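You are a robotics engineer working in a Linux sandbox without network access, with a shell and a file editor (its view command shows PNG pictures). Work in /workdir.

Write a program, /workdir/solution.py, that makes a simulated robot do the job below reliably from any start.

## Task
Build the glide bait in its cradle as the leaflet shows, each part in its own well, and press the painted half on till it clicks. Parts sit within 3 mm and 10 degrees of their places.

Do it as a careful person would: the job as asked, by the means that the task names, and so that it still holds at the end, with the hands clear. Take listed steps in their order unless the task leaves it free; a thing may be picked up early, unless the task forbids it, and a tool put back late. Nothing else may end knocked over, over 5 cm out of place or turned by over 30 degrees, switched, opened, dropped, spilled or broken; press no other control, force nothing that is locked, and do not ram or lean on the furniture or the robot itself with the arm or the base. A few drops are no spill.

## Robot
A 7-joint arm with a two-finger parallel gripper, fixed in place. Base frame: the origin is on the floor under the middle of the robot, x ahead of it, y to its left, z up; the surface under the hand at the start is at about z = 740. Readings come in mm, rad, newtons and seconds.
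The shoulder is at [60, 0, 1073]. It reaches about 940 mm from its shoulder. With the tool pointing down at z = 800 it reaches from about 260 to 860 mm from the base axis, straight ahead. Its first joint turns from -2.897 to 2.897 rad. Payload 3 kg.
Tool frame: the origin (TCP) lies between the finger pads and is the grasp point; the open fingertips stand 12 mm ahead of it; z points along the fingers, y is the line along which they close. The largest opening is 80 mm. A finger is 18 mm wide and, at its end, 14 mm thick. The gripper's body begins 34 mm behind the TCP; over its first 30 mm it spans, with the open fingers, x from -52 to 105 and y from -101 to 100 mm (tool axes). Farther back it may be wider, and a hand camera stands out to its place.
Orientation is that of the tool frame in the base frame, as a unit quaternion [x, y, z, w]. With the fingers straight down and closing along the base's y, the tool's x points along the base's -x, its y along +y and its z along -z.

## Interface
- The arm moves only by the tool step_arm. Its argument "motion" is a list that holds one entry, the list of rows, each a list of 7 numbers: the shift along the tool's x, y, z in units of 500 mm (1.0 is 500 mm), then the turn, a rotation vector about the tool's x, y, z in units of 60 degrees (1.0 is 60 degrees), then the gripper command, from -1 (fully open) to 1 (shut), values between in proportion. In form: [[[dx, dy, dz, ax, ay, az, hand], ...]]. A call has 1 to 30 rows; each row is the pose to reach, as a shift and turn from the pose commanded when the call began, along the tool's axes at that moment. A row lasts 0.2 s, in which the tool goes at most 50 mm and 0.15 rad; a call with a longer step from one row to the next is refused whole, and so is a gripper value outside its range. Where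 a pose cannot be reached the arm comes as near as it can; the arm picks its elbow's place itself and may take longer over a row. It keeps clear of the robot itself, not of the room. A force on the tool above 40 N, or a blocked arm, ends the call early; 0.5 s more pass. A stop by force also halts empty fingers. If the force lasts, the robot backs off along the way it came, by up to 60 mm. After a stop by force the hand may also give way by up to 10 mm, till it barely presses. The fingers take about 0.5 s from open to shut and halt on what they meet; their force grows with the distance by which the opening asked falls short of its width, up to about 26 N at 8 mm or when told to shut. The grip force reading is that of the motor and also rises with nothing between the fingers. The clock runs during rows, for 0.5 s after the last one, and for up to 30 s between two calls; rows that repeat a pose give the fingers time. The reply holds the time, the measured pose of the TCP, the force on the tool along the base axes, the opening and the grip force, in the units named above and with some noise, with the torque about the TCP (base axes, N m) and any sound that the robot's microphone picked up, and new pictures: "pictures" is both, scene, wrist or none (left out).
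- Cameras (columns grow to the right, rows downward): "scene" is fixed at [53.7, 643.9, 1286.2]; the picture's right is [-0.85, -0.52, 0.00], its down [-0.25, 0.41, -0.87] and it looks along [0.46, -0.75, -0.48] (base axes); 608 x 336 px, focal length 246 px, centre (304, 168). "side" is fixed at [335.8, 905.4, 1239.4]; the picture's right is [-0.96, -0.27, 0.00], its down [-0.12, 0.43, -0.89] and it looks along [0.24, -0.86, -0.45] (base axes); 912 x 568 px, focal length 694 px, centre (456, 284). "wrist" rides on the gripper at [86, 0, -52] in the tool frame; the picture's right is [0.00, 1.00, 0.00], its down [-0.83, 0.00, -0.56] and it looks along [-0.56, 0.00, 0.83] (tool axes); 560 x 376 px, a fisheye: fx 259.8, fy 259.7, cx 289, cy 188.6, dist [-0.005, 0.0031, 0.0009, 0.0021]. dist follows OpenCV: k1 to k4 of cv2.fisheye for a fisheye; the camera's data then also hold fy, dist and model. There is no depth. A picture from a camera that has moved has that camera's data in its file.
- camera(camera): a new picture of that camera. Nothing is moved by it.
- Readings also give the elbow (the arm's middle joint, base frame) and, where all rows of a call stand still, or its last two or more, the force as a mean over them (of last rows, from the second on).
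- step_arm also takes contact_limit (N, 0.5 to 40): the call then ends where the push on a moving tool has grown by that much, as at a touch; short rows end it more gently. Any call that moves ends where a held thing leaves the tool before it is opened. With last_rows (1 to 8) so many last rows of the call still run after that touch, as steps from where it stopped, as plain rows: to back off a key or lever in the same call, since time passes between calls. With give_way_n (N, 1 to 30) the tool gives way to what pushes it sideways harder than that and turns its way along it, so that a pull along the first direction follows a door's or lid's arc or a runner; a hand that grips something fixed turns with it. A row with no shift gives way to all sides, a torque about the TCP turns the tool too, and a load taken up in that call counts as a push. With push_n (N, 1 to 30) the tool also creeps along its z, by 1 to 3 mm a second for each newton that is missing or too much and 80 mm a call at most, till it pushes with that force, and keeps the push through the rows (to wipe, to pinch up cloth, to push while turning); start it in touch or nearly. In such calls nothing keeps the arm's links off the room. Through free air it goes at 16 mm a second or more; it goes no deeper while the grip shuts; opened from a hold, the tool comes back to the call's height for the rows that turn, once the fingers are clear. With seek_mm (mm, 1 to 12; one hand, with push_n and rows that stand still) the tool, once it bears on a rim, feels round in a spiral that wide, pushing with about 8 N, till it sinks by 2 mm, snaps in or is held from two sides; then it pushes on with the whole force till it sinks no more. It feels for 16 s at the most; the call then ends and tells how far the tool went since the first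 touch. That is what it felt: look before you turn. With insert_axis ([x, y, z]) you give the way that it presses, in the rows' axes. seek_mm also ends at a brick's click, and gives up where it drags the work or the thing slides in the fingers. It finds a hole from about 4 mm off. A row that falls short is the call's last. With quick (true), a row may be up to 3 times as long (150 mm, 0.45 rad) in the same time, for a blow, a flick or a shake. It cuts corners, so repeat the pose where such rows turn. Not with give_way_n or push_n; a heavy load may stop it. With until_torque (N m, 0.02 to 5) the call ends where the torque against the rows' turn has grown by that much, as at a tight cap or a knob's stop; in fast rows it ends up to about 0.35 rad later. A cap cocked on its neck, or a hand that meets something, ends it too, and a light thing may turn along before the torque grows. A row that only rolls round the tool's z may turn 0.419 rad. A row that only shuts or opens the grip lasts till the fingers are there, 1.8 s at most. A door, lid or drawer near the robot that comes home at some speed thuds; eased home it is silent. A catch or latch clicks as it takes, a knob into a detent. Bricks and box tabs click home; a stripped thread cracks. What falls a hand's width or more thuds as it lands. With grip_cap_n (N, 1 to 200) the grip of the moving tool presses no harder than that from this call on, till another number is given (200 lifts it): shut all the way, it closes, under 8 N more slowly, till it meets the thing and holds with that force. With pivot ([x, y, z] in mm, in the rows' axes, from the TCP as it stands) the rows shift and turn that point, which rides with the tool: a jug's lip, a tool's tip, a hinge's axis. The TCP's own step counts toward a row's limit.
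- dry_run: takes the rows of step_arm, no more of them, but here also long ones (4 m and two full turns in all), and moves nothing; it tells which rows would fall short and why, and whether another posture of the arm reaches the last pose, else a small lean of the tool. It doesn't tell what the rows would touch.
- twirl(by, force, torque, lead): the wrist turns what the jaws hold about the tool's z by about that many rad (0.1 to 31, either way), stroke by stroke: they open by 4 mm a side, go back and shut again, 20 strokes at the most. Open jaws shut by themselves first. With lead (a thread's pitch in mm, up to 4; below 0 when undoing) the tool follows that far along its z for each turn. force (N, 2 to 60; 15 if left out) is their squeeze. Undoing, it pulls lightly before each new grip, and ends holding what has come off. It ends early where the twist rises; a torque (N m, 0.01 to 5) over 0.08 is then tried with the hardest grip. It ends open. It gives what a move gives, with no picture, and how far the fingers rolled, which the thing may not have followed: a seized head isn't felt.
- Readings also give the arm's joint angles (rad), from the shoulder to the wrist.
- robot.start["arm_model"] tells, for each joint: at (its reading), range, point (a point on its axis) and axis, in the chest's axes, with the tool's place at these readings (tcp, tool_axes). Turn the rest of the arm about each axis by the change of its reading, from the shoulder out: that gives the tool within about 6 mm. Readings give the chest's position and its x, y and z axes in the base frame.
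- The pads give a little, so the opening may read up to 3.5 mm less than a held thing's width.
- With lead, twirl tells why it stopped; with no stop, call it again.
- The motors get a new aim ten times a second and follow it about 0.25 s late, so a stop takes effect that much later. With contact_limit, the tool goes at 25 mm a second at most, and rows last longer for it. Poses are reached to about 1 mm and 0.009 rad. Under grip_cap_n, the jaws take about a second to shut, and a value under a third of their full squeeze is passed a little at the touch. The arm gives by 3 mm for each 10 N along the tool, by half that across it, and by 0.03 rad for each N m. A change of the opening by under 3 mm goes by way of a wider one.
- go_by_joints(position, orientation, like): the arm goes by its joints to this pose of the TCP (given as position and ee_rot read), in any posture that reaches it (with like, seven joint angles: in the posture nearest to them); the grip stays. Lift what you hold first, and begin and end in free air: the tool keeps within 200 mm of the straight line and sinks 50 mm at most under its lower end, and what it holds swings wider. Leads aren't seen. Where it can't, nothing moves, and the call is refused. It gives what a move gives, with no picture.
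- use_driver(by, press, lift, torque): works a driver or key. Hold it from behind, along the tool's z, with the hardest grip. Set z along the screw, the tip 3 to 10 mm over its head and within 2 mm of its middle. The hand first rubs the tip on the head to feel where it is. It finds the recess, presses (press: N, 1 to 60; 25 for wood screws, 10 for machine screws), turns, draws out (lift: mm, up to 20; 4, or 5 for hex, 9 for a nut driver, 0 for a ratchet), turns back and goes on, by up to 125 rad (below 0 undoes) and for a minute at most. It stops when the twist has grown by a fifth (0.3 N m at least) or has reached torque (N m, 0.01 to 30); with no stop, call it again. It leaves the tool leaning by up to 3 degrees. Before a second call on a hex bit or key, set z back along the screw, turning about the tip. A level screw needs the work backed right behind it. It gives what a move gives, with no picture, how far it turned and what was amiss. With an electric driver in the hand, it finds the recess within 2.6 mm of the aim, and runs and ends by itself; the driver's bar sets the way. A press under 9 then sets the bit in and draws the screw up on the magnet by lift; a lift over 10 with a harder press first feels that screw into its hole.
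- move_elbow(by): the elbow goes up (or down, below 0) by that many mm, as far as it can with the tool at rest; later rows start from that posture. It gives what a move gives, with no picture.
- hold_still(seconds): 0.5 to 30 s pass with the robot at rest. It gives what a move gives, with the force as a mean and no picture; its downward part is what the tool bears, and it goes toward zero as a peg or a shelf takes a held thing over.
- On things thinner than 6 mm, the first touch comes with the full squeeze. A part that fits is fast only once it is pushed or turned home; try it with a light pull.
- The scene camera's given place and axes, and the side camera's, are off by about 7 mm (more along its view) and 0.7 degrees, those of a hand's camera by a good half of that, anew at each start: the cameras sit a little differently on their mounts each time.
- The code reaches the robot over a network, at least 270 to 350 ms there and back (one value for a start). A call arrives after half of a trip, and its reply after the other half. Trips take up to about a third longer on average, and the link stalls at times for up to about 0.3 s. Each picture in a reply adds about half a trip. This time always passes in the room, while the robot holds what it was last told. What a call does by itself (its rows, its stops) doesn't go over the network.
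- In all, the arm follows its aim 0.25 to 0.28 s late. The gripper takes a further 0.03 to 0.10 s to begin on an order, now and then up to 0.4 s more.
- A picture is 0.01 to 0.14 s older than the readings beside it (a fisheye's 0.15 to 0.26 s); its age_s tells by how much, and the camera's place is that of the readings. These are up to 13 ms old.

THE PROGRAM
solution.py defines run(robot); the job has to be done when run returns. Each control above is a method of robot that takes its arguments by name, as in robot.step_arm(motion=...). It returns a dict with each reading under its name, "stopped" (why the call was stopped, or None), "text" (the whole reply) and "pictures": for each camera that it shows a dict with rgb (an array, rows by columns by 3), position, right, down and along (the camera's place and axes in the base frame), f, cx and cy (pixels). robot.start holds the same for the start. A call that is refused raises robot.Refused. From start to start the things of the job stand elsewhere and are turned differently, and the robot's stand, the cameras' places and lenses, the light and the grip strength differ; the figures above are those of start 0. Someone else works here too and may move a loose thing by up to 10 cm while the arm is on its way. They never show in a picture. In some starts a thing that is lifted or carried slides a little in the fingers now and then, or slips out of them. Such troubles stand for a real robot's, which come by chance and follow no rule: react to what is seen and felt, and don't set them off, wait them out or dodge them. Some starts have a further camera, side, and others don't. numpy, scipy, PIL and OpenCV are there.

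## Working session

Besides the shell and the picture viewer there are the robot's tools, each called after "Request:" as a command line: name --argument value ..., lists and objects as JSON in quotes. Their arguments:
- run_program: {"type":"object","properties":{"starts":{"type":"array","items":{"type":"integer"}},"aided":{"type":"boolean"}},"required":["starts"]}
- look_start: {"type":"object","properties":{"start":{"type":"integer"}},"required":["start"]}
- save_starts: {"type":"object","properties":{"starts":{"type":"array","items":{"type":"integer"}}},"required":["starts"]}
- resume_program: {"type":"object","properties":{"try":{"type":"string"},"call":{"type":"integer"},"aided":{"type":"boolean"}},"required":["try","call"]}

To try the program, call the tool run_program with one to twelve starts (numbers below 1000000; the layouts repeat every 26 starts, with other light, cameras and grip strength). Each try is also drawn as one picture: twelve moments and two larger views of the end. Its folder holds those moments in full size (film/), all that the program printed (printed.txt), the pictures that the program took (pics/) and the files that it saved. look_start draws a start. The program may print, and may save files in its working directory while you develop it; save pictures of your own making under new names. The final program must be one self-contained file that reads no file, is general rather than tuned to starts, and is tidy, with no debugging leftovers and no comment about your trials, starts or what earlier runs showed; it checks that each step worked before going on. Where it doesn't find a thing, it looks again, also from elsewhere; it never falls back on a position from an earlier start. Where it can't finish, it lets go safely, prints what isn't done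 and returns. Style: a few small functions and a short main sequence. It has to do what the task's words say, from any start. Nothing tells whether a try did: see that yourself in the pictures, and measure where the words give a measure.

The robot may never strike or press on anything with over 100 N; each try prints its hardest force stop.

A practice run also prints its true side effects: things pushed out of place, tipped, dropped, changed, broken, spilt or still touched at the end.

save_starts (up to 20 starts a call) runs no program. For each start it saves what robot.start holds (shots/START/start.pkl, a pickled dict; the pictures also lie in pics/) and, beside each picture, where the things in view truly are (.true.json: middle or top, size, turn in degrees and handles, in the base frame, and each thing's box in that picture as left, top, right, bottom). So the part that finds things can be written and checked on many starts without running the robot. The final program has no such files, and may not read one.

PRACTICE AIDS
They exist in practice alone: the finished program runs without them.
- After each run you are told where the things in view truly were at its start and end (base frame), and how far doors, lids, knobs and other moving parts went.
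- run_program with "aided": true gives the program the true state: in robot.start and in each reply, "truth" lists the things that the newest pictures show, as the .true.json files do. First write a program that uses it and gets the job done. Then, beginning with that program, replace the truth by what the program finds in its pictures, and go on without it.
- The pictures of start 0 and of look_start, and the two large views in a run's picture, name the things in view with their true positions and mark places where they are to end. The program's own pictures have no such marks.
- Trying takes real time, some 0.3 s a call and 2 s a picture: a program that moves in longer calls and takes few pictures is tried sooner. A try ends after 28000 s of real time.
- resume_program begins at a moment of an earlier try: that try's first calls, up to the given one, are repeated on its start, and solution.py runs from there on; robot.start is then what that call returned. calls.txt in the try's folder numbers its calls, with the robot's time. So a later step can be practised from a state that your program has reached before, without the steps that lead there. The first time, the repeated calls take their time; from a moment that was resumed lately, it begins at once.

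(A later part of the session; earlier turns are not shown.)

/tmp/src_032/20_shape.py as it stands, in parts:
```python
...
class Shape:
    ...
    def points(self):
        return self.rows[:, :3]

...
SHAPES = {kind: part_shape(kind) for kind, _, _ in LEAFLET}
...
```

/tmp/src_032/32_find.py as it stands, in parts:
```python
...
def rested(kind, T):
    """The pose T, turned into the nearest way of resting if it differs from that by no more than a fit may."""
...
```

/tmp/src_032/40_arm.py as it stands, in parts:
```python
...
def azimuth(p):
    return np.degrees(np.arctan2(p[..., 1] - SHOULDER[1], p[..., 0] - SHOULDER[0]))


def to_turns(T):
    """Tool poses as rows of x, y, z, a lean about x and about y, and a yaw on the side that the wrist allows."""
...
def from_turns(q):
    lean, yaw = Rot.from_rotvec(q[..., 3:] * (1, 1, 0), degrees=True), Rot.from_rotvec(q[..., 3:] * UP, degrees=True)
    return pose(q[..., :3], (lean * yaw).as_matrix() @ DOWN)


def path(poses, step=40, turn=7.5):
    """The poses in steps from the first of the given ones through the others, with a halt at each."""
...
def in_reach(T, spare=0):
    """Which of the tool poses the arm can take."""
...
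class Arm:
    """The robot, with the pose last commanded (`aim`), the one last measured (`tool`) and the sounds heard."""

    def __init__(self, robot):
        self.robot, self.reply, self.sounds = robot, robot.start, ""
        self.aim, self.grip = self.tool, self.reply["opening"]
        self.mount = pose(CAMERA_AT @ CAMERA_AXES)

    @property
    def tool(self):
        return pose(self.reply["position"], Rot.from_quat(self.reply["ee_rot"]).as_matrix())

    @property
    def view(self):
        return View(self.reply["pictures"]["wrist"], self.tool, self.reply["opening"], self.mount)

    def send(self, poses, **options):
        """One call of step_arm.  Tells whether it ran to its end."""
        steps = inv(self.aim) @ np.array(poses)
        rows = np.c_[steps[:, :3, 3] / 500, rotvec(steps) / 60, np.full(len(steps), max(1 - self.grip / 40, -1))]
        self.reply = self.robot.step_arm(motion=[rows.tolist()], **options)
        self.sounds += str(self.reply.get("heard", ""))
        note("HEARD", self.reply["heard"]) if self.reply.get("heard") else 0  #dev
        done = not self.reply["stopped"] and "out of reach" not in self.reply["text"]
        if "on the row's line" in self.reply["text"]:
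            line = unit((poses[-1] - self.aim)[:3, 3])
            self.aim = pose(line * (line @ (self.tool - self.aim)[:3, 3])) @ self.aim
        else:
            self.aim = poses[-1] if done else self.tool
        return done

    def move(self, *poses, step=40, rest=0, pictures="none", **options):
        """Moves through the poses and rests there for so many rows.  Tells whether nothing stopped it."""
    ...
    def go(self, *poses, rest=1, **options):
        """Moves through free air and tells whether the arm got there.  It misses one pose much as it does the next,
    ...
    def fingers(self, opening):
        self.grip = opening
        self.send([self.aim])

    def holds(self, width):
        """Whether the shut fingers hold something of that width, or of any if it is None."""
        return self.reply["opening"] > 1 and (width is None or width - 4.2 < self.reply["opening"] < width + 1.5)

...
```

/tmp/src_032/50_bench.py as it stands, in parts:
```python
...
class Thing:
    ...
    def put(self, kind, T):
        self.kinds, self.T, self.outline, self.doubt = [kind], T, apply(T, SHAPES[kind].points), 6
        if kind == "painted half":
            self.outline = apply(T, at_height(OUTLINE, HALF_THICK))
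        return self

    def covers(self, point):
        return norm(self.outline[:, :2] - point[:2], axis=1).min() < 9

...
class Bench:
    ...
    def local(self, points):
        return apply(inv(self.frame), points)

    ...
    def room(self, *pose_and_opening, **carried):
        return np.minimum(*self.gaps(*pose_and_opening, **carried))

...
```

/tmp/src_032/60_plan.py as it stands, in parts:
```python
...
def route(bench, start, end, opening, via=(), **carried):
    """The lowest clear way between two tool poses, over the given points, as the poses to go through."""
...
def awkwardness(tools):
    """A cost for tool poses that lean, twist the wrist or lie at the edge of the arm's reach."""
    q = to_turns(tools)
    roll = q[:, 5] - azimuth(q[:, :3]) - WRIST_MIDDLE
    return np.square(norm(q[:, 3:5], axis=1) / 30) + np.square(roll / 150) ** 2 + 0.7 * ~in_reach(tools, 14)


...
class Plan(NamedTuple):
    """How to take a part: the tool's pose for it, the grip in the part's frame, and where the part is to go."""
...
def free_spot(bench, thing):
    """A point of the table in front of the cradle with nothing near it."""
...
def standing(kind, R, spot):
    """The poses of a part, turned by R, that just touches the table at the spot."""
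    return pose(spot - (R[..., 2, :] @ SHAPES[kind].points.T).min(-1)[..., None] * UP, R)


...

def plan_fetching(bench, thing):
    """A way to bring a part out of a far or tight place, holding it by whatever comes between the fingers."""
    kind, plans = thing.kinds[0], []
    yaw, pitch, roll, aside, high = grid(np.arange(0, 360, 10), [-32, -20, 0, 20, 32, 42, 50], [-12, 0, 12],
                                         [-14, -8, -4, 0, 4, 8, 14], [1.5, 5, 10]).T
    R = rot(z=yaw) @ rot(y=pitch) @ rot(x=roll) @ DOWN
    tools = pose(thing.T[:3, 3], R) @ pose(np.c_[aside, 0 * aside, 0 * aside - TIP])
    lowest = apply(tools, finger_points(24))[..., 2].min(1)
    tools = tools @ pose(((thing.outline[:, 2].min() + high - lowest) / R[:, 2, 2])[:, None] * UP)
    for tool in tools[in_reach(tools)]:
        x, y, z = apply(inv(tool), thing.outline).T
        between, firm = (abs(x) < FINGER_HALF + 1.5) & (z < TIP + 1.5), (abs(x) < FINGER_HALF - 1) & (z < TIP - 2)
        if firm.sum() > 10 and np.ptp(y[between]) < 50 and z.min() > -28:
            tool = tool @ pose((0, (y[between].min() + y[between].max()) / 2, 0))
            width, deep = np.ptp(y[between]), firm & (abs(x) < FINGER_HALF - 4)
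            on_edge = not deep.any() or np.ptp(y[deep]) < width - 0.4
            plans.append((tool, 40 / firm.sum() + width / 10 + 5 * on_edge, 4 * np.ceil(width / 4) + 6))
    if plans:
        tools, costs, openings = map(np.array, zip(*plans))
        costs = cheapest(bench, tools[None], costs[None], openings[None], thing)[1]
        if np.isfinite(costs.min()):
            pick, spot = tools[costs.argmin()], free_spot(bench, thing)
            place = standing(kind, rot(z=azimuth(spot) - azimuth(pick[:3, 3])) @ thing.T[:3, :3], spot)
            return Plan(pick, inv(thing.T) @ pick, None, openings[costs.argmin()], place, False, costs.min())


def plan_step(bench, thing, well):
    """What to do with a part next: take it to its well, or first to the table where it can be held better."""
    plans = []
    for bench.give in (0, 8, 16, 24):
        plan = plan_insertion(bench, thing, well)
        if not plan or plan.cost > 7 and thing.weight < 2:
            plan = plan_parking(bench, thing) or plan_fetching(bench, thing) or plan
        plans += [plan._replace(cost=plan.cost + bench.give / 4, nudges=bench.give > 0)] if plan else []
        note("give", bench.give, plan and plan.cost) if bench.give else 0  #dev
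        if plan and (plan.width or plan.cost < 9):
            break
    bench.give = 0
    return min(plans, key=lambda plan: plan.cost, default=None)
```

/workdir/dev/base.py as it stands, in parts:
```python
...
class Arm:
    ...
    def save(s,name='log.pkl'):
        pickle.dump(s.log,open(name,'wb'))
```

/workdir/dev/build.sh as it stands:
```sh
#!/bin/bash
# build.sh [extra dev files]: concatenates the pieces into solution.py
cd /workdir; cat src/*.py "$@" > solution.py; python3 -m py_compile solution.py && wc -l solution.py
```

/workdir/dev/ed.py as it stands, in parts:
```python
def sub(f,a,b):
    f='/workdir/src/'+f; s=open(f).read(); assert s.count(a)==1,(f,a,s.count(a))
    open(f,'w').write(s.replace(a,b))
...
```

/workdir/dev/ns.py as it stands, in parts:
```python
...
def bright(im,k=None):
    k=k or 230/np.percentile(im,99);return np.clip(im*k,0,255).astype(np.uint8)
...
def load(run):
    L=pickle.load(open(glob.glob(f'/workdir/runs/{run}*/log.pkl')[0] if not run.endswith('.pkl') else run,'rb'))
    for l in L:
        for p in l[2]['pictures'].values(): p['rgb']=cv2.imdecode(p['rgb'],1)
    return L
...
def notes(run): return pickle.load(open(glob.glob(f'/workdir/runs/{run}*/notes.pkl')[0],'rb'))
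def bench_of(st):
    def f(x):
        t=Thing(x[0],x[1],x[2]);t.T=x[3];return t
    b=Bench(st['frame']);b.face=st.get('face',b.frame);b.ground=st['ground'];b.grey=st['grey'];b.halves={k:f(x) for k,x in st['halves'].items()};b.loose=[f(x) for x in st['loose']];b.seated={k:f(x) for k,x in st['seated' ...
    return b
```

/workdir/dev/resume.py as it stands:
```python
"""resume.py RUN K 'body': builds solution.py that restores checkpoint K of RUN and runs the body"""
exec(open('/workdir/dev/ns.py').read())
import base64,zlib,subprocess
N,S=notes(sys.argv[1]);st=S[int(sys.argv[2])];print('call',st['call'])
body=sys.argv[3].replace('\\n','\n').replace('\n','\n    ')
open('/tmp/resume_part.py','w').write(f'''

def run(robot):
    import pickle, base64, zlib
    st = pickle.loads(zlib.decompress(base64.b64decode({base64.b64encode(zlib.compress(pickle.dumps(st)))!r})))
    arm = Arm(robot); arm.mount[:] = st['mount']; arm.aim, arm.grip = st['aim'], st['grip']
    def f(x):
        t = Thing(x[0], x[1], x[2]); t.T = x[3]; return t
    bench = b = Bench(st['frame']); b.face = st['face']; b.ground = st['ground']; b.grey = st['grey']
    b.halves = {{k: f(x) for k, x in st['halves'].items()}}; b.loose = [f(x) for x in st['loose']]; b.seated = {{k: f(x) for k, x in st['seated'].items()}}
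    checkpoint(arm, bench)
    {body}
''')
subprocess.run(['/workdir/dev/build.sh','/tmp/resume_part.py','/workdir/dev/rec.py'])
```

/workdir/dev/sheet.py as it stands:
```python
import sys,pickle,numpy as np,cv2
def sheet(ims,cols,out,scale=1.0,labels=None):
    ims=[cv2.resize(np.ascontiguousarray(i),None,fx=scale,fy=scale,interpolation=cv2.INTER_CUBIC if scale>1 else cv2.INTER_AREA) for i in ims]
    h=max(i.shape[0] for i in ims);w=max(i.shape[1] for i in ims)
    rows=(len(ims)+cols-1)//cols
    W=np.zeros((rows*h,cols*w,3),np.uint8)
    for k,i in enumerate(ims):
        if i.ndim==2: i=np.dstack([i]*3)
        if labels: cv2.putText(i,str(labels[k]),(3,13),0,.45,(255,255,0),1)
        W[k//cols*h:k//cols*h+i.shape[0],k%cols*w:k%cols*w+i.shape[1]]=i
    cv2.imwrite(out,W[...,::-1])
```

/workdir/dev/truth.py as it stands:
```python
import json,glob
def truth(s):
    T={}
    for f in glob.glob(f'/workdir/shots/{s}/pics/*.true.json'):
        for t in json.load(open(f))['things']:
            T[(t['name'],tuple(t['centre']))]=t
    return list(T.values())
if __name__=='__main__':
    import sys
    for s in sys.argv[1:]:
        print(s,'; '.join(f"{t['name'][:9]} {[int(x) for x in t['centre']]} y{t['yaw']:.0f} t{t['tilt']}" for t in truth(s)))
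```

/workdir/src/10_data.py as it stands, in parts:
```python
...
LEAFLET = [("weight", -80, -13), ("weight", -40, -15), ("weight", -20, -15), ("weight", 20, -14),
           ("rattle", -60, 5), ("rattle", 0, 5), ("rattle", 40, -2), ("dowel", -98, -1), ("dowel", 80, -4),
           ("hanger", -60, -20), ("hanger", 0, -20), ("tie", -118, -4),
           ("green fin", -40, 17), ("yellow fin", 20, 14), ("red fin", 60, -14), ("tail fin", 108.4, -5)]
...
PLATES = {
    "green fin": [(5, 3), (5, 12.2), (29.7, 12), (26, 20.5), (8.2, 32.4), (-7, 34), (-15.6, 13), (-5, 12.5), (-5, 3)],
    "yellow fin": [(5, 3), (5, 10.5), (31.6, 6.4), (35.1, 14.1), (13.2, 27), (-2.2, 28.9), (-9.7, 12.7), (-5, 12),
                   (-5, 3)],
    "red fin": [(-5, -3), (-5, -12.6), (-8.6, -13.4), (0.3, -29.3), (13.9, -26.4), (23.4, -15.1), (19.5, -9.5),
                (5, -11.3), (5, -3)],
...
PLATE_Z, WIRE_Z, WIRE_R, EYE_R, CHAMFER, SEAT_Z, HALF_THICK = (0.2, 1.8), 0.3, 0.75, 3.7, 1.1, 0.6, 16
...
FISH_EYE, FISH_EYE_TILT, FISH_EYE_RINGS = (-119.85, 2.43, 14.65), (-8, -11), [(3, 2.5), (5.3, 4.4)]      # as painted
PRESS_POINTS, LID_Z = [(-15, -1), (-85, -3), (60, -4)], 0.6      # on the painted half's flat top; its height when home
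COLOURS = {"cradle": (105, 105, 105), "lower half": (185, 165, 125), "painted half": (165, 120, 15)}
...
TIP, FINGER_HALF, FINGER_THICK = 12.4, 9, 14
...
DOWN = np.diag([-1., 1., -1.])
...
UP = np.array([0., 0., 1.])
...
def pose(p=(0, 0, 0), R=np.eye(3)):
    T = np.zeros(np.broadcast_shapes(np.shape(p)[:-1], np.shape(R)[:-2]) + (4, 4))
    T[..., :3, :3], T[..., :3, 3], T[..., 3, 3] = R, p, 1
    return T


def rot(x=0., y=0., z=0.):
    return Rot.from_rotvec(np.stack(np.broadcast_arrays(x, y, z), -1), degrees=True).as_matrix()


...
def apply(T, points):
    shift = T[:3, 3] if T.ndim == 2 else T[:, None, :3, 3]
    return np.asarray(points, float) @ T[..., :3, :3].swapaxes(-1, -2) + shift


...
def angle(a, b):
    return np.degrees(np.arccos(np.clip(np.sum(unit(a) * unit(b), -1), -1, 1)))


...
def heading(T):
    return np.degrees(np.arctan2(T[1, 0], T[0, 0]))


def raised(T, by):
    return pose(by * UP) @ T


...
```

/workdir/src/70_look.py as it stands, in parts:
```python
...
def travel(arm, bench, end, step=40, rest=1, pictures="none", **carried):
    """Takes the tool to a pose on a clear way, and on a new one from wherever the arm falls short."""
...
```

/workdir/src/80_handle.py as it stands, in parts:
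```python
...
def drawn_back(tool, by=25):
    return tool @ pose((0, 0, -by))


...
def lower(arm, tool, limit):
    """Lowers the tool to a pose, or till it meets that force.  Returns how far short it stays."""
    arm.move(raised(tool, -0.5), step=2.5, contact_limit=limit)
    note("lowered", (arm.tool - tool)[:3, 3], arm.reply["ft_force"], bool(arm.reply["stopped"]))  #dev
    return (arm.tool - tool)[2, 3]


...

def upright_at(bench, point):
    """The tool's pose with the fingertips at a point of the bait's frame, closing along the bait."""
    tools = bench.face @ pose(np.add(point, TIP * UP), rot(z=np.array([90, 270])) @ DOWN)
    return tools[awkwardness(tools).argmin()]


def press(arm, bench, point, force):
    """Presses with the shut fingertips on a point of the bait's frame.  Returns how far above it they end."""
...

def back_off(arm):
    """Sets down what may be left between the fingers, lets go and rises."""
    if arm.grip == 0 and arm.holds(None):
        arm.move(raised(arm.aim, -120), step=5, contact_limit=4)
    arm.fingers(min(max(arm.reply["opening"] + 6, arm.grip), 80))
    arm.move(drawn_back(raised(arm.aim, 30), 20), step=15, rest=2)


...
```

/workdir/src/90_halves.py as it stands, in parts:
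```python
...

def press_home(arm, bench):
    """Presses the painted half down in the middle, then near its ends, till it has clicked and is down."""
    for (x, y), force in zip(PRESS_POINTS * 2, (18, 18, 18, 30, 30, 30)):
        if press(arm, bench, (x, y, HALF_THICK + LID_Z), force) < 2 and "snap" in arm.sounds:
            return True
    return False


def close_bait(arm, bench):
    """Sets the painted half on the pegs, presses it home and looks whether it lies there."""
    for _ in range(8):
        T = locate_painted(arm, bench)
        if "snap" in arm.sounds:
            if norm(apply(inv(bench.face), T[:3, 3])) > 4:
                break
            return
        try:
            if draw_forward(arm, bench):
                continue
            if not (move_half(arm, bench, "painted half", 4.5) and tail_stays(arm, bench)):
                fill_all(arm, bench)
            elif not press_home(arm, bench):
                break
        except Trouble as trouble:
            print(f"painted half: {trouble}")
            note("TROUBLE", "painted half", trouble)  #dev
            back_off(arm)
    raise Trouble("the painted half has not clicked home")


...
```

View /tmp/a.png

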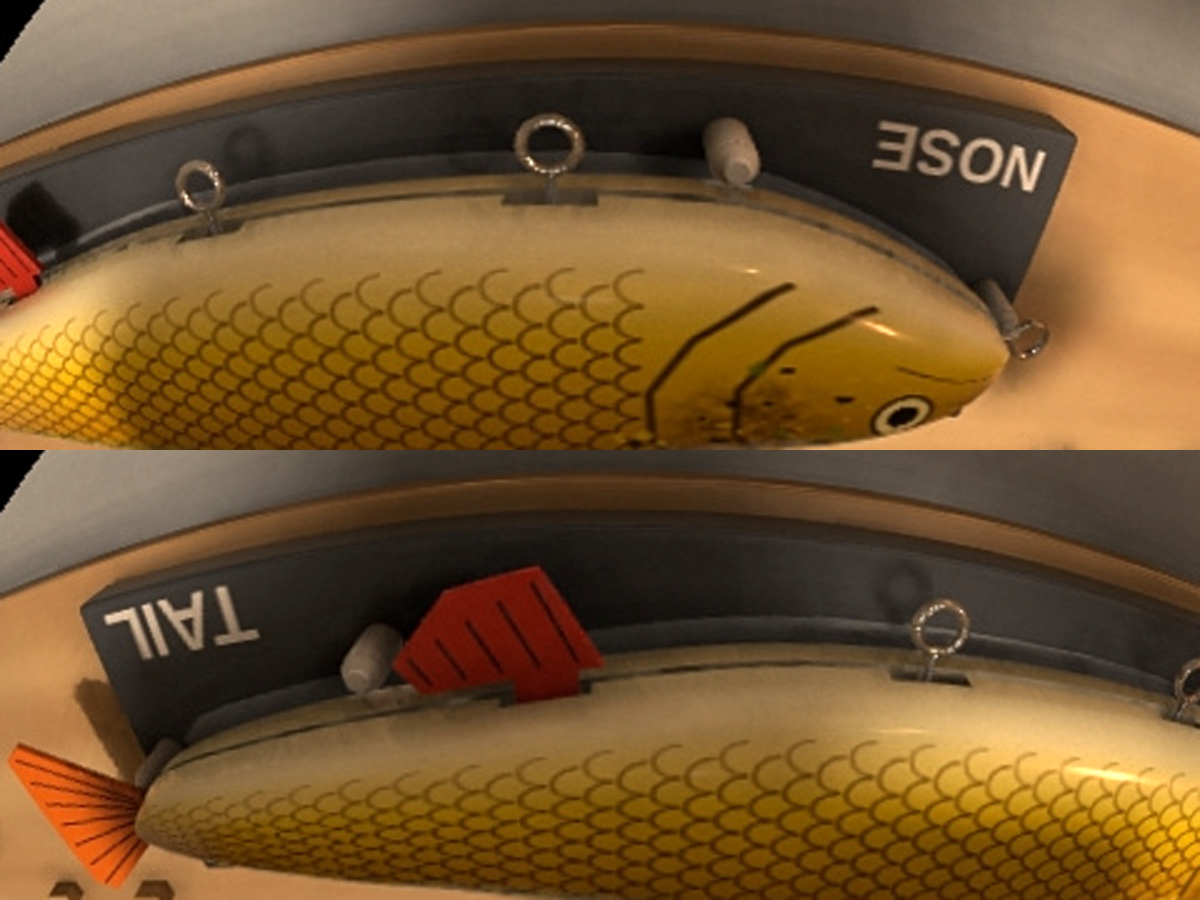

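View /tmp/b.png

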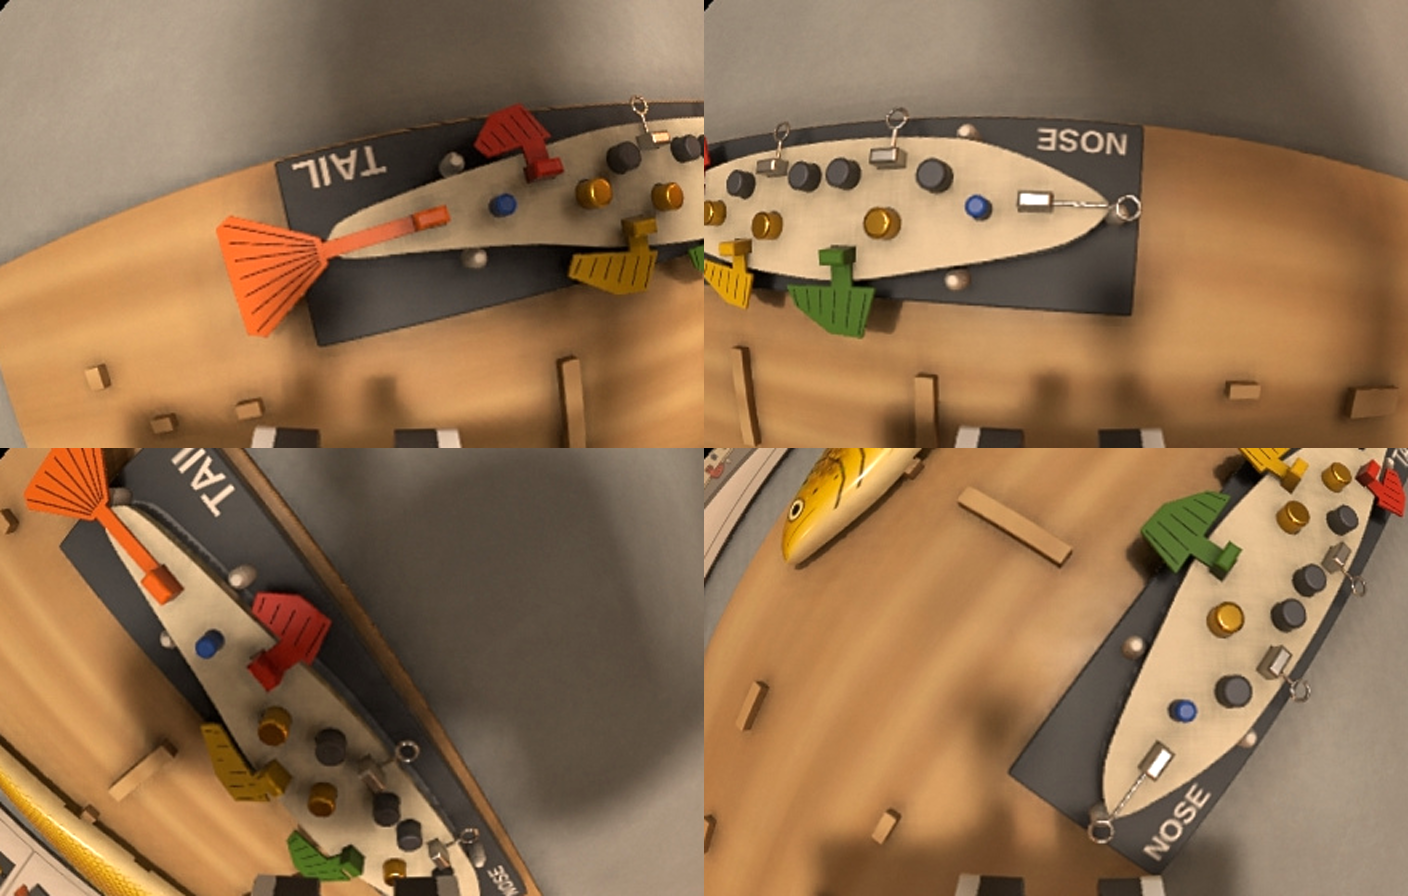

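```bash
cd /workdir; python3 dev/resume.py 032_start118 -1 'arm.aim, arm.grip = arm.tool, 0
bench.face = bench.frame @ pose((-1.0, -0.9, 0.1), rot(z=0.35)); bench.put_half("painted half", raised(bench.face, 0.6))
seen = {}
for p, yaw, pitch in (((145, -5, 0), 90, -25), ((145, -5, 0), 180, -30), ((145, -5, 0), 140, -30), ((145, -5, 0), 90, 15), ((35, 25, 0), 265, -30), ((35, 25, 0), 250, 10), ((65, -25, 0), 90, 15)):
    tool = aimed(apply(bench.face, p), rot(z=heading(bench.face) + yaw) @ rot(y=pitch) @ DOWN, 100, 0, 20)
    while bench.room(tool[None], 0)[0] < 8: tool = raised(tool, 3)
    try: look_from(arm, bench, tool)
    except Trouble as t: print(t); continue
    for t in arm.reply["truth"]: seen[t["name"]] = t
for n, t in seen.items():
    if "fin" in n or "half" in n: print({k: v for k, v in t.items() if "box" not in k})'
```

```text
1850 solution.py
call 329
```

Request:
resume_program --try "032_start118" --call 361 --aided true

```text
start 118: the program ran to its end; ended at 1145 s after 9 calls; force stops 0; side effects: none; picture: runs/034_start118/film.png
truly, at the start (base frame, mm): lower bait half middle [661.0, 99.0, 765.0], turned -90.0 degrees; grey lead weight middle [546.0, -299.0, 749.0], turned 32.0 degrees; grey lead weight middle [724.0, -102.0, 758.0], turned 173.0 degrees; grey lead weight middle [647.0, -238.0, 758.0], turned 9.0 degrees; grey lead weight middle [601.0, -185.0, 758.0], turned -139.0 degrees; brass rattle middle [642.0, -95.0, 758.0], turned -53.0 degrees; brass rattle middle [646.0, -288.0, 746.0], turned -176.0 degrees; brass rattle middle [513.0, -87.0, 758.0], turned 135.0 degrees; blue dowel middle [548.0, -94.0, 758.0], turned 4.0 degrees; blue dowel middle [766.0, -347.0, 749.0], turned -12.0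 degrees; short hook hanger middle [786.0, -128.0, 754.0], turned 130.0 degrees; short hook hanger middle [495.0, -212.0, 749.0], turned 161.0 degrees; long line tie middle [636.0, -372.0, 749.0], turned 120.0 degrees; green back fin middle [676.0, 308.0, 754.0], turned -29.0 degrees; yellow back fin middle [525.0, 312.0, 754.0], turned 29.0 degrees; red belly fin middle [734.0, 449.0, 754.0], turned 70.0 degrees
truly, at the end (base frame, mm): lower bait half middle [558.0, 100.0, 771.0], turned -89.0 degrees; short hook hanger middle [529.0, 161.0, 780.0], turned -90.0 degrees; short hook hanger middle [529.0, 101.0, 780.0], turned -90.0 degrees; long line tie middle [554.0, 235.0, 780.0], turned -90.0 degrees; green back fin middle [592.0, 134.0, 779.0], turned -89.0 degrees; yellow back fin middle [587.0, 67.0, 778.0], turned -90.0 degrees; red belly fin middle [532.0, 33.0, 779.0], turned -89.0 degrees; orange tail fin middle [557.0, -43.0, 780.0], turned -86.0 degrees; upper bait half middle [558.0, 100.0, 788.0], turned -90.0 degrees; bait cradle middle [555.0, 99.0, 763.0], turned -90.0 degrees; bait parts board middle [650.0, 99.0, 749.0], turned -90.0 degrees; glide bait leaflet middle [925.0, 108.0, 873.0], turned -90.0 degrees
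{'name': 'lower bait half', 'centre': [558.0, 100.0, 771.0], 'size': [290.0, 58.0, 16.0], 'yaw': -89.0, 'tilt': 0, 'foot_top_z': [763.0, 779.0]}
{'name': 'green back fin', 'centre': [592.0, 134.0, 779.0], 'size': [46.0, 37.0, 18.0], 'yaw': -89.0, 'tilt': 7, 'foot_top_z': [768.0, 790.0]}
{'name': 'yellow back fin', 'centre': [587.0, 67.0, 778.0], 'size': [46.0, 32.0, 18.0], 'yaw': -90.0, 'tilt': 9, 'foot_top_z': [765.0, 791.0]}
{'name': 'red belly fin', 'centre': [532.0, 33.0, 779.0], 'size': [33.0, 32.0, 18.0], 'yaw': -89.0, 'tilt': 3, 'foot_top_z': [770.0, 789.0]}
{'name': 'orange tail fin', 'centre': [557.0, -43.0, 780.0], 'size': [83.0, 48.0, 18.0], 'yaw': -86.0, 'tilt': 2, 'foot_top_z': [770.0, 790.0]}
{'name': 'upper bait half', 'centre': [558.0, 100.0, 788.0], 'size': [290.0, 58.0, 16.0], 'yaw': -90.0, 'tilt': 0, 'foot_top_z': [780.0, 797.0]}
calls 9 pictures 7 cpu 1 wall 34 sim 1144.3
```

```bash
cd /workdir; python3 - <<'E'
exec(open('/workdir/dev/ns.py').read())
L=load('034_start118')
ims=[cv2.resize(bright(l[2]['pictures']['wrist']['rgb'][20:170,189:389]),None,fx=2.4,fy=2.4,interpolation=cv2.INTER_CUBIC) for l in L[1:] if l[2]['pictures']]
from PIL import Image
Image.fromarray(np.vstack([np.hstack(ims[:3]),np.hstack(ims[3:6])])).save('/tmp/a.png')
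E
```

```text
(no output)
```

View /tmp/a.png

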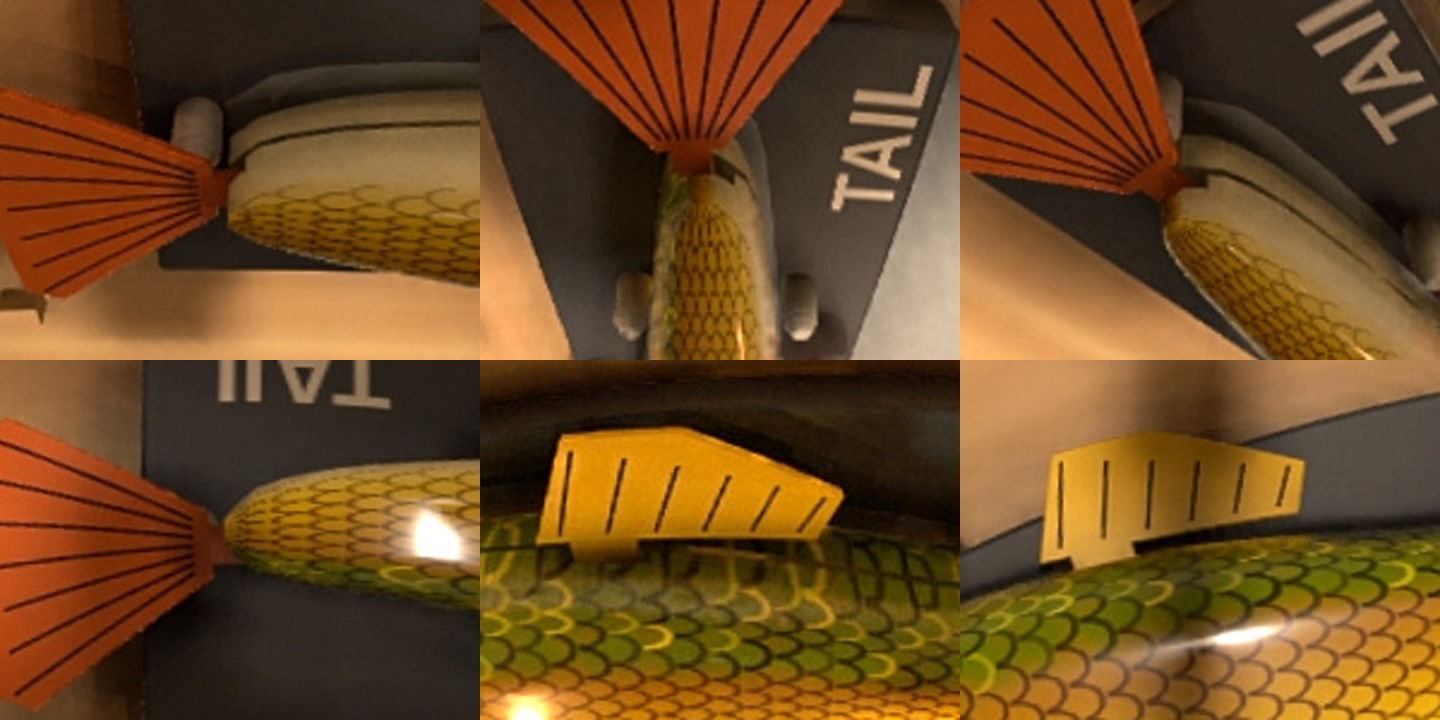

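```bash
cd /workdir; python3 - <<'E'
exec(open('/workdir/dev/ed.py').read())
sub('40_arm.py','''    def send(self, poses''','''    @property
    def latched(self):
        """Whether the bait has been heard to snap shut, and not to pop open since."""
        return self.sounds.rfind("snap") > self.sounds.rfind("pop")

    def send(self, poses''')
sub('80_handle.py','''def upright_at(bench, point):
    """The tool's pose with the fingertips at a point of the bait's frame, closing along the bait."""
    tools = bench.face @ pose(np.add(point, TIP * UP), rot(z=np.array([90, 270])) @ DOWN)''','''def upright_at(bench, point, along=True):
    """The tool's pose with the fingertips at a point of the bait's frame, closing along the bait or across it."""
    tools = bench.face @ pose(np.add(point, TIP * UP), rot(z=np.array([0, 180]) + 90 * along) @ DOWN)''')
sub('80_handle.py','''def back_off(arm):
    """Sets down what may be left between the fingers, lets go and rises."""
    if arm.grip == 0 and arm.holds(None):
        arm.move(raised(arm.aim, -120), step=5, contact_limit=4)
''','''def touch_down(arm):
    """Lowers the tool till it touches something: leaning as it does or, if the arm cannot do that, upright."""
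    for lean in (1, 0):
        tool = from_turns(to_turns(arm.aim) * (1, 1, 1, lean, lean, 1))
        arm.move(tool, raised(tool, -150), step=5, contact_limit=4)
        if arm.reply["stopped"]:
            return


def back_off(arm):
    """Sets down what may be left between the fingers, lets go and rises."""
    if arm.grip == 0 and arm.holds(None):
        touch_down(arm)
''')
sub('90_halves.py','''def press_home(arm, bench):
    """Presses the painted half down in the middle, then near its ends, till it has clicked and is down."""
    for (x, y), force in zip(PRESS_POINTS * 2, (18, 18, 18, 30, 30, 30)):
        if press(arm, bench, (x, y, HALF_THICK + LID_Z), force) < 2 and "snap" in arm.sounds:
            return True
''','''def centre_tail(arm, bench):
    """Nudges the tail fin straight between the fingers: askew, its stem misses its groove in the painted half."""
    (_, x, y), (out, half_width) = LEAFLET[-1], max(PLATES["tail fin"], key=lambda corner: corner[1])
    tool = upright_at(bench, (x + out, y, -9), along=False)
    arm.fingers(72)
    travel(arm, bench, raised(tool, 30))
    if lower(arm, tool, 3) < 4:
        arm.fingers(2 * half_width + 0.6)
        arm.fingers(72)
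    arm.go(raised(tool, 40), step=10)


def press_home(arm, bench):
    """Presses the painted half down in the middle, then near its ends, till it has clicked and stays down."""
    for (x, y), force in zip(PRESS_POINTS * 2, (18, 18, 18, 25, 25, 25)):
        if press(arm, bench, (x, y, HALF_THICK + LID_Z), force) < 2 and arm.latched:
            return True
        centre_tail(arm, bench)
''')
sub('90_halves.py','''        if "snap" in arm.sounds:''','''        if arm.latched:''')
sub('10_data.py','[(-15, -1), (-85, -3), (60, -4)]','[(-15, -1), (25, -3), (-60, -2)]')
sub('90_halves.py','then near its ends','then toward its ends')
sub('60_plan.py','''def plan_fetching(bench, thing):''','''def easy_place(bench, thing, grip):
    """The thing's pose on a free spot, lying as it does but turned so that the arm can set it down with that grip."""
    spot, turns = free_spot(bench, thing), np.arange(-150, 151, 10)
    places = standing(thing.kinds[0], rot(z=azimuth(spot) - azimuth(thing.middle) + turns) @ thing.T[:3, :3], spot)
    faults = 10 * ~in_reach(places @ grip, 3) + 10 * (bench.room(raised(places @ grip, 5), 40, thing) < 0)
    return places[(awkwardness(places @ grip) + abs(turns) / 200 + faults).argmin()]


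def plan_fetching(bench, thing):''')
sub('60_plan.py','''            pick, spot = tools[costs.argmin()], free_spot(bench, thing)
            place = standing(kind, rot(z=azimuth(spot) - azimuth(pick[:3, 3])) @ thing.T[:3, :3], spot)
            return Plan(pick, inv(thing.T) @ pick, None, openings[costs.argmin()], place, False, costs.min())''','''            k = costs.argmin()
            grip = inv(thing.T) @ tools[k]
            return Plan(tools[k], grip, None, openings[k], easy_place(bench, thing, grip), False, costs[k])''')
sub('60_plan.py','''    kind, plans = thing.kinds[0], []
    yaw, pitch, roll, aside''','''    plans = []
    yaw, pitch, roll, aside''')
E
cat > /tmp/pf.py <<'E'
exec(open('/workdir/dev/ns.py').read())
import re
for f in sorted(glob.glob('/workdir/runs/03[02]_start*/notes.pkl')):
    run=f.split('/')[-2]; N,S=notes(run)
    for n in N:
        if n[2]=='plan' and ' None ' in n[1]:
            k=n[0]; st=[s for s in S if s['call']<k][-1];b=bench_of(st)
            see=[m[3] for m in N if m[0]==k and m[2]=='see'][0];T,kind=see['T'],see['kind']
            th=min(b.loose,key=lambda t:norm(t.middle-T[:3,3]));th.put(kind,rested(kind,T))
            b.loose=[o for o in b.loose if o.T is not None or not th.covers(o.middle)]
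            for b.give in (0,8,16,24):
                p=plan_fetching(b,th)
                if p: break
            b.give=0
            if not p: print(run,k,None);continue
            end=raised(p.place@p.grip,12); start=drawn_back(raised(p.pick,14),8)
            way=route(b,start,end,6,without=th,load=apply(inv(p.grip),SHAPES[kind].points[::3])); s=path([start,*way],9,5)
            print(run,k,kind,'lean',round(angle(p.pick[:3,2],-UP)),'turn',round(heading(p.place@inv(th.T))-azimuth(p.place[:3,3])+azimuth(th.middle)),b.local(p.place[:3,3]).round(),[bool(in_reach(p.place@p.grip,sp)) for sp in (3,14)],'path out',(~in_reach(s,-4)).sum(),(~in_reach(s,0)).sum(),len(s),'room',b.room(s,6,th).min().round(1))
E
python3 /tmp/pf.py; python3 dev/resume.py 032_start118 -1 'arm.aim, arm.grip = arm.tool, 0
bench.face = bench.frame @ pose((-1.4, -1.5, 0.1), rot(z=0.26)); bench.put_half("painted half", raised(bench.face, 4.5))
print(press_home(arm, bench), arm.sounds)
close_bait(arm, bench); print(arm.sounds)
look_from(arm, bench, aimed(apply(bench.face, (145, -5, 0)), rot(z=heading(bench.face) + 90) @ DOWN, 130, 0, 20))'
```

```text
030_start103 320 green fin lean 32 turn -60 [-180. -160.  -30.] [True, True] path out 0 0 51 room 18.2
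030_start117 113 rattle lean 12 turn 0 [ 180. -160.  -30.] [True, True] path out 0 0 55 room 19.2
030_start88 101 weight lean 12 turn -100 [ 180. -160.  -30.] [True, True] path out 5 5 55 room 16.8
030_start88 109 weight lean 12 turn -100 [ 180. -160.  -30.] [True, True] path out 5 5 55 room 17.3
030_start89 87 weight lean 20 turn 70 [  90. -160.  -33.] [True, True] path out 0 0 57 room 13.5
030_start89 284 green fin lean 32 turn -80 [ -90. -160.  -30.] [True, True] path out 0 0 58 room 22.0
030_start96 188 dowel lean 12 turn 20 [ 180. -160.  -30.] [True, True] path out 0 0 49 room 14.4
030_start96 196 dowel lean 12 turn 20 [ 180. -160.  -30.] [True, True] path out 0 0 49 room 14.3
032_start108 244 green fin lean 32 turn -50 [ -90. -160.  -29.] [True, True] path out 0 0 54 room 22.0
032_start109 185 hanger lean 20 turn 40 [ 180. -160.  -30.] [True, True] path out 0 0 57 room 22.0
032_start110 201 tie lean 32 turn -70 [  90. -160.  -36.] [True, True] path out 0 0 59 room 13.5
032_start112 340 red fin lean 34 turn -70 [ -90. -160.  -30.] [True, True] path out 0 0 54 room 18.7
032_start120 206 hanger lean 20 turn 50 [  90. -160.  -30.] [True, True] path out 0 0 59 room 14.4
032_start121 284 tail fin lean 42 turn -90 [ -90. -160.  -30.] [True, True] path out 0 0 59 room 17.0
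1879 solution.py
call 329
```

Request:
resume_program --try "032_start118" --call 361

```text
start 118: the program ran to its end; ended at 1186 s after 25 calls; force stops 0; side effects: none; picture: runs/035_start118/film.png
truly, at the start (base frame, mm): lower bait half middle [661.0, 99.0, 765.0], turned -90.0 degrees; grey lead weight middle [546.0, -299.0, 749.0], turned 32.0 degrees; grey lead weight middle [724.0, -102.0, 758.0], turned 173.0 degrees; grey lead weight middle [647.0, -238.0, 758.0], turned 9.0 degrees; grey lead weight middle [601.0, -185.0, 758.0], turned -139.0 degrees; brass rattle middle [642.0, -95.0, 758.0], turned -53.0 degrees; brass rattle middle [646.0, -288.0, 746.0], turned -176.0 degrees; brass rattle middle [513.0, -87.0, 758.0], turned 135.0 degrees; blue dowel middle [548.0, -94.0, 758.0], turned 4.0 degrees; blue dowel middle [766.0, -347.0, 749.0], turned -12.0 degrees; short hook hanger middle [786.0, -128.0, 754.0], turned 130.0 degrees; short hook hanger middle [495.0, -212.0, 749.0], turned 161.0 degrees; long line tie middle [636.0, -372.0, 749.0], turned 120.0 degrees; green back fin middle [676.0, 308.0, 754.0], turned -29.0 degrees; yellow back fin middle [525.0, 312.0, 754.0], turned 29.0 degrees; red belly fin middle [734.0, 449.0, 754.0], turned 70.0 degrees
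truly, at the end (base frame, mm): lower bait half middle [558.0, 100.0, 771.0], turned -90.0 degrees; short hook hanger middle [529.0, 160.0, 780.0], turned -90.0 degrees; short hook hanger middle [530.0, 100.0, 780.0], turned -90.0 degrees; long line tie middle [554.0, 235.0, 780.0], turned -90.0 degrees; green back fin middle [592.0, 134.0, 779.0], turned -90.0 degrees; yellow back fin middle [587.0, 67.0, 779.0], turned -89.0 degrees; red belly fin middle [533.0, 33.0, 779.0], turned -89.0 degrees; orange tail fin middle [555.0, -43.0, 780.0], turned -91.0 degrees; upper bait half middle [558.0, 100.0, 787.0], turned -90.0 degrees; bait cradle middle [555.0, 99.0, 763.0], turned -90.0 degrees; bait parts board middle [650.0, 99.0, 749.0], turned -90.0 degrees; glide bait leaflet middle [925.0, 108.0, 873.0], turned -90.0 degrees; red sock middle [720.0, -420.0, 764.0]; shirt basket middle [922.0, -326.0, 775.0], turned -90.0 degrees; teal t-shirt middle [926.0, -330.0, 779.0]
True snappopsnap
snappopsnap
calls 25 pictures 9 cpu 7 wall 88 sim 1185.7
```

```bash
cd /workdir; python3 - <<'E'
exec(open('/workdir/dev/ed.py').read())
sub('60_plan.py','in_reach(places @ grip, 3)','in_reach(places @ grip, 8)')
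sub('60_plan.py','abs(turns) / 200 + faults','abs(turns) / 60 + faults')
E
python3 /tmp/pf.py | cut -c1-130; rm -rf /tmp/src_036; cp -r src /tmp/src_036; dev/build.sh dev/rec.py
```

```text
030_start103 320 green fin lean 32 turn -60 [-180. -160.  -30.] [True, True] path out 0 0 51 room 18.2
030_start117 113 rattle lean 12 turn 0 [ 180. -160.  -30.] [True, True] path out 0 0 55 room 19.2
030_start88 101 weight lean 12 turn -100 [ 180. -160.  -30.] [True, True] path out 5 5 55 room 16.8
030_start88 109 weight lean 12 turn -100 [ 180. -160.  -30.] [True, True] path out 5 5 55 room 17.3
030_start89 87 weight lean 20 turn -50 [  90. -160.  -33.] [True, True] path out 0 0 58 room 13.5
030_start89 284 green fin lean 32 turn -80 [ -90. -160.  -30.] [True, True] path out 0 0 58 room 22.0
030_start96 188 dowel lean 12 turn 20 [ 180. -160.  -30.] [True, True] path out 0 0 49 room 14.4
030_start96 196 dowel lean 12 turn 20 [ 180. -160.  -30.] [True, True] path out 0 0 49 room 14.3
032_start108 244 green fin lean 32 turn -50 [ -90. -160.  -29.] [True, True] path out 0 0 54 room 22.0
032_start109 185 hanger lean 20 turn 40 [ 180. -160.  -30.] [True, True] path out 0 0 57 room 22.0
032_start110 201 tie lean 32 turn -70 [  90. -160.  -36.] [True, True] path out 0 0 59 room 13.5
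032_start112 340 red fin lean 34 turn -70 [ -90. -160.  -30.] [True, True] path out 0 0 54 room 18.7
032_start120 206 hanger lean 20 turn 50 [  90. -160.  -30.] [True, True] path out 0 0 59 room 14.4
032_start121 284 tail fin lean 42 turn -90 [ -90. -160.  -30.] [True, True] path out 0 0 59 room 17.0
1863 solution.py
```

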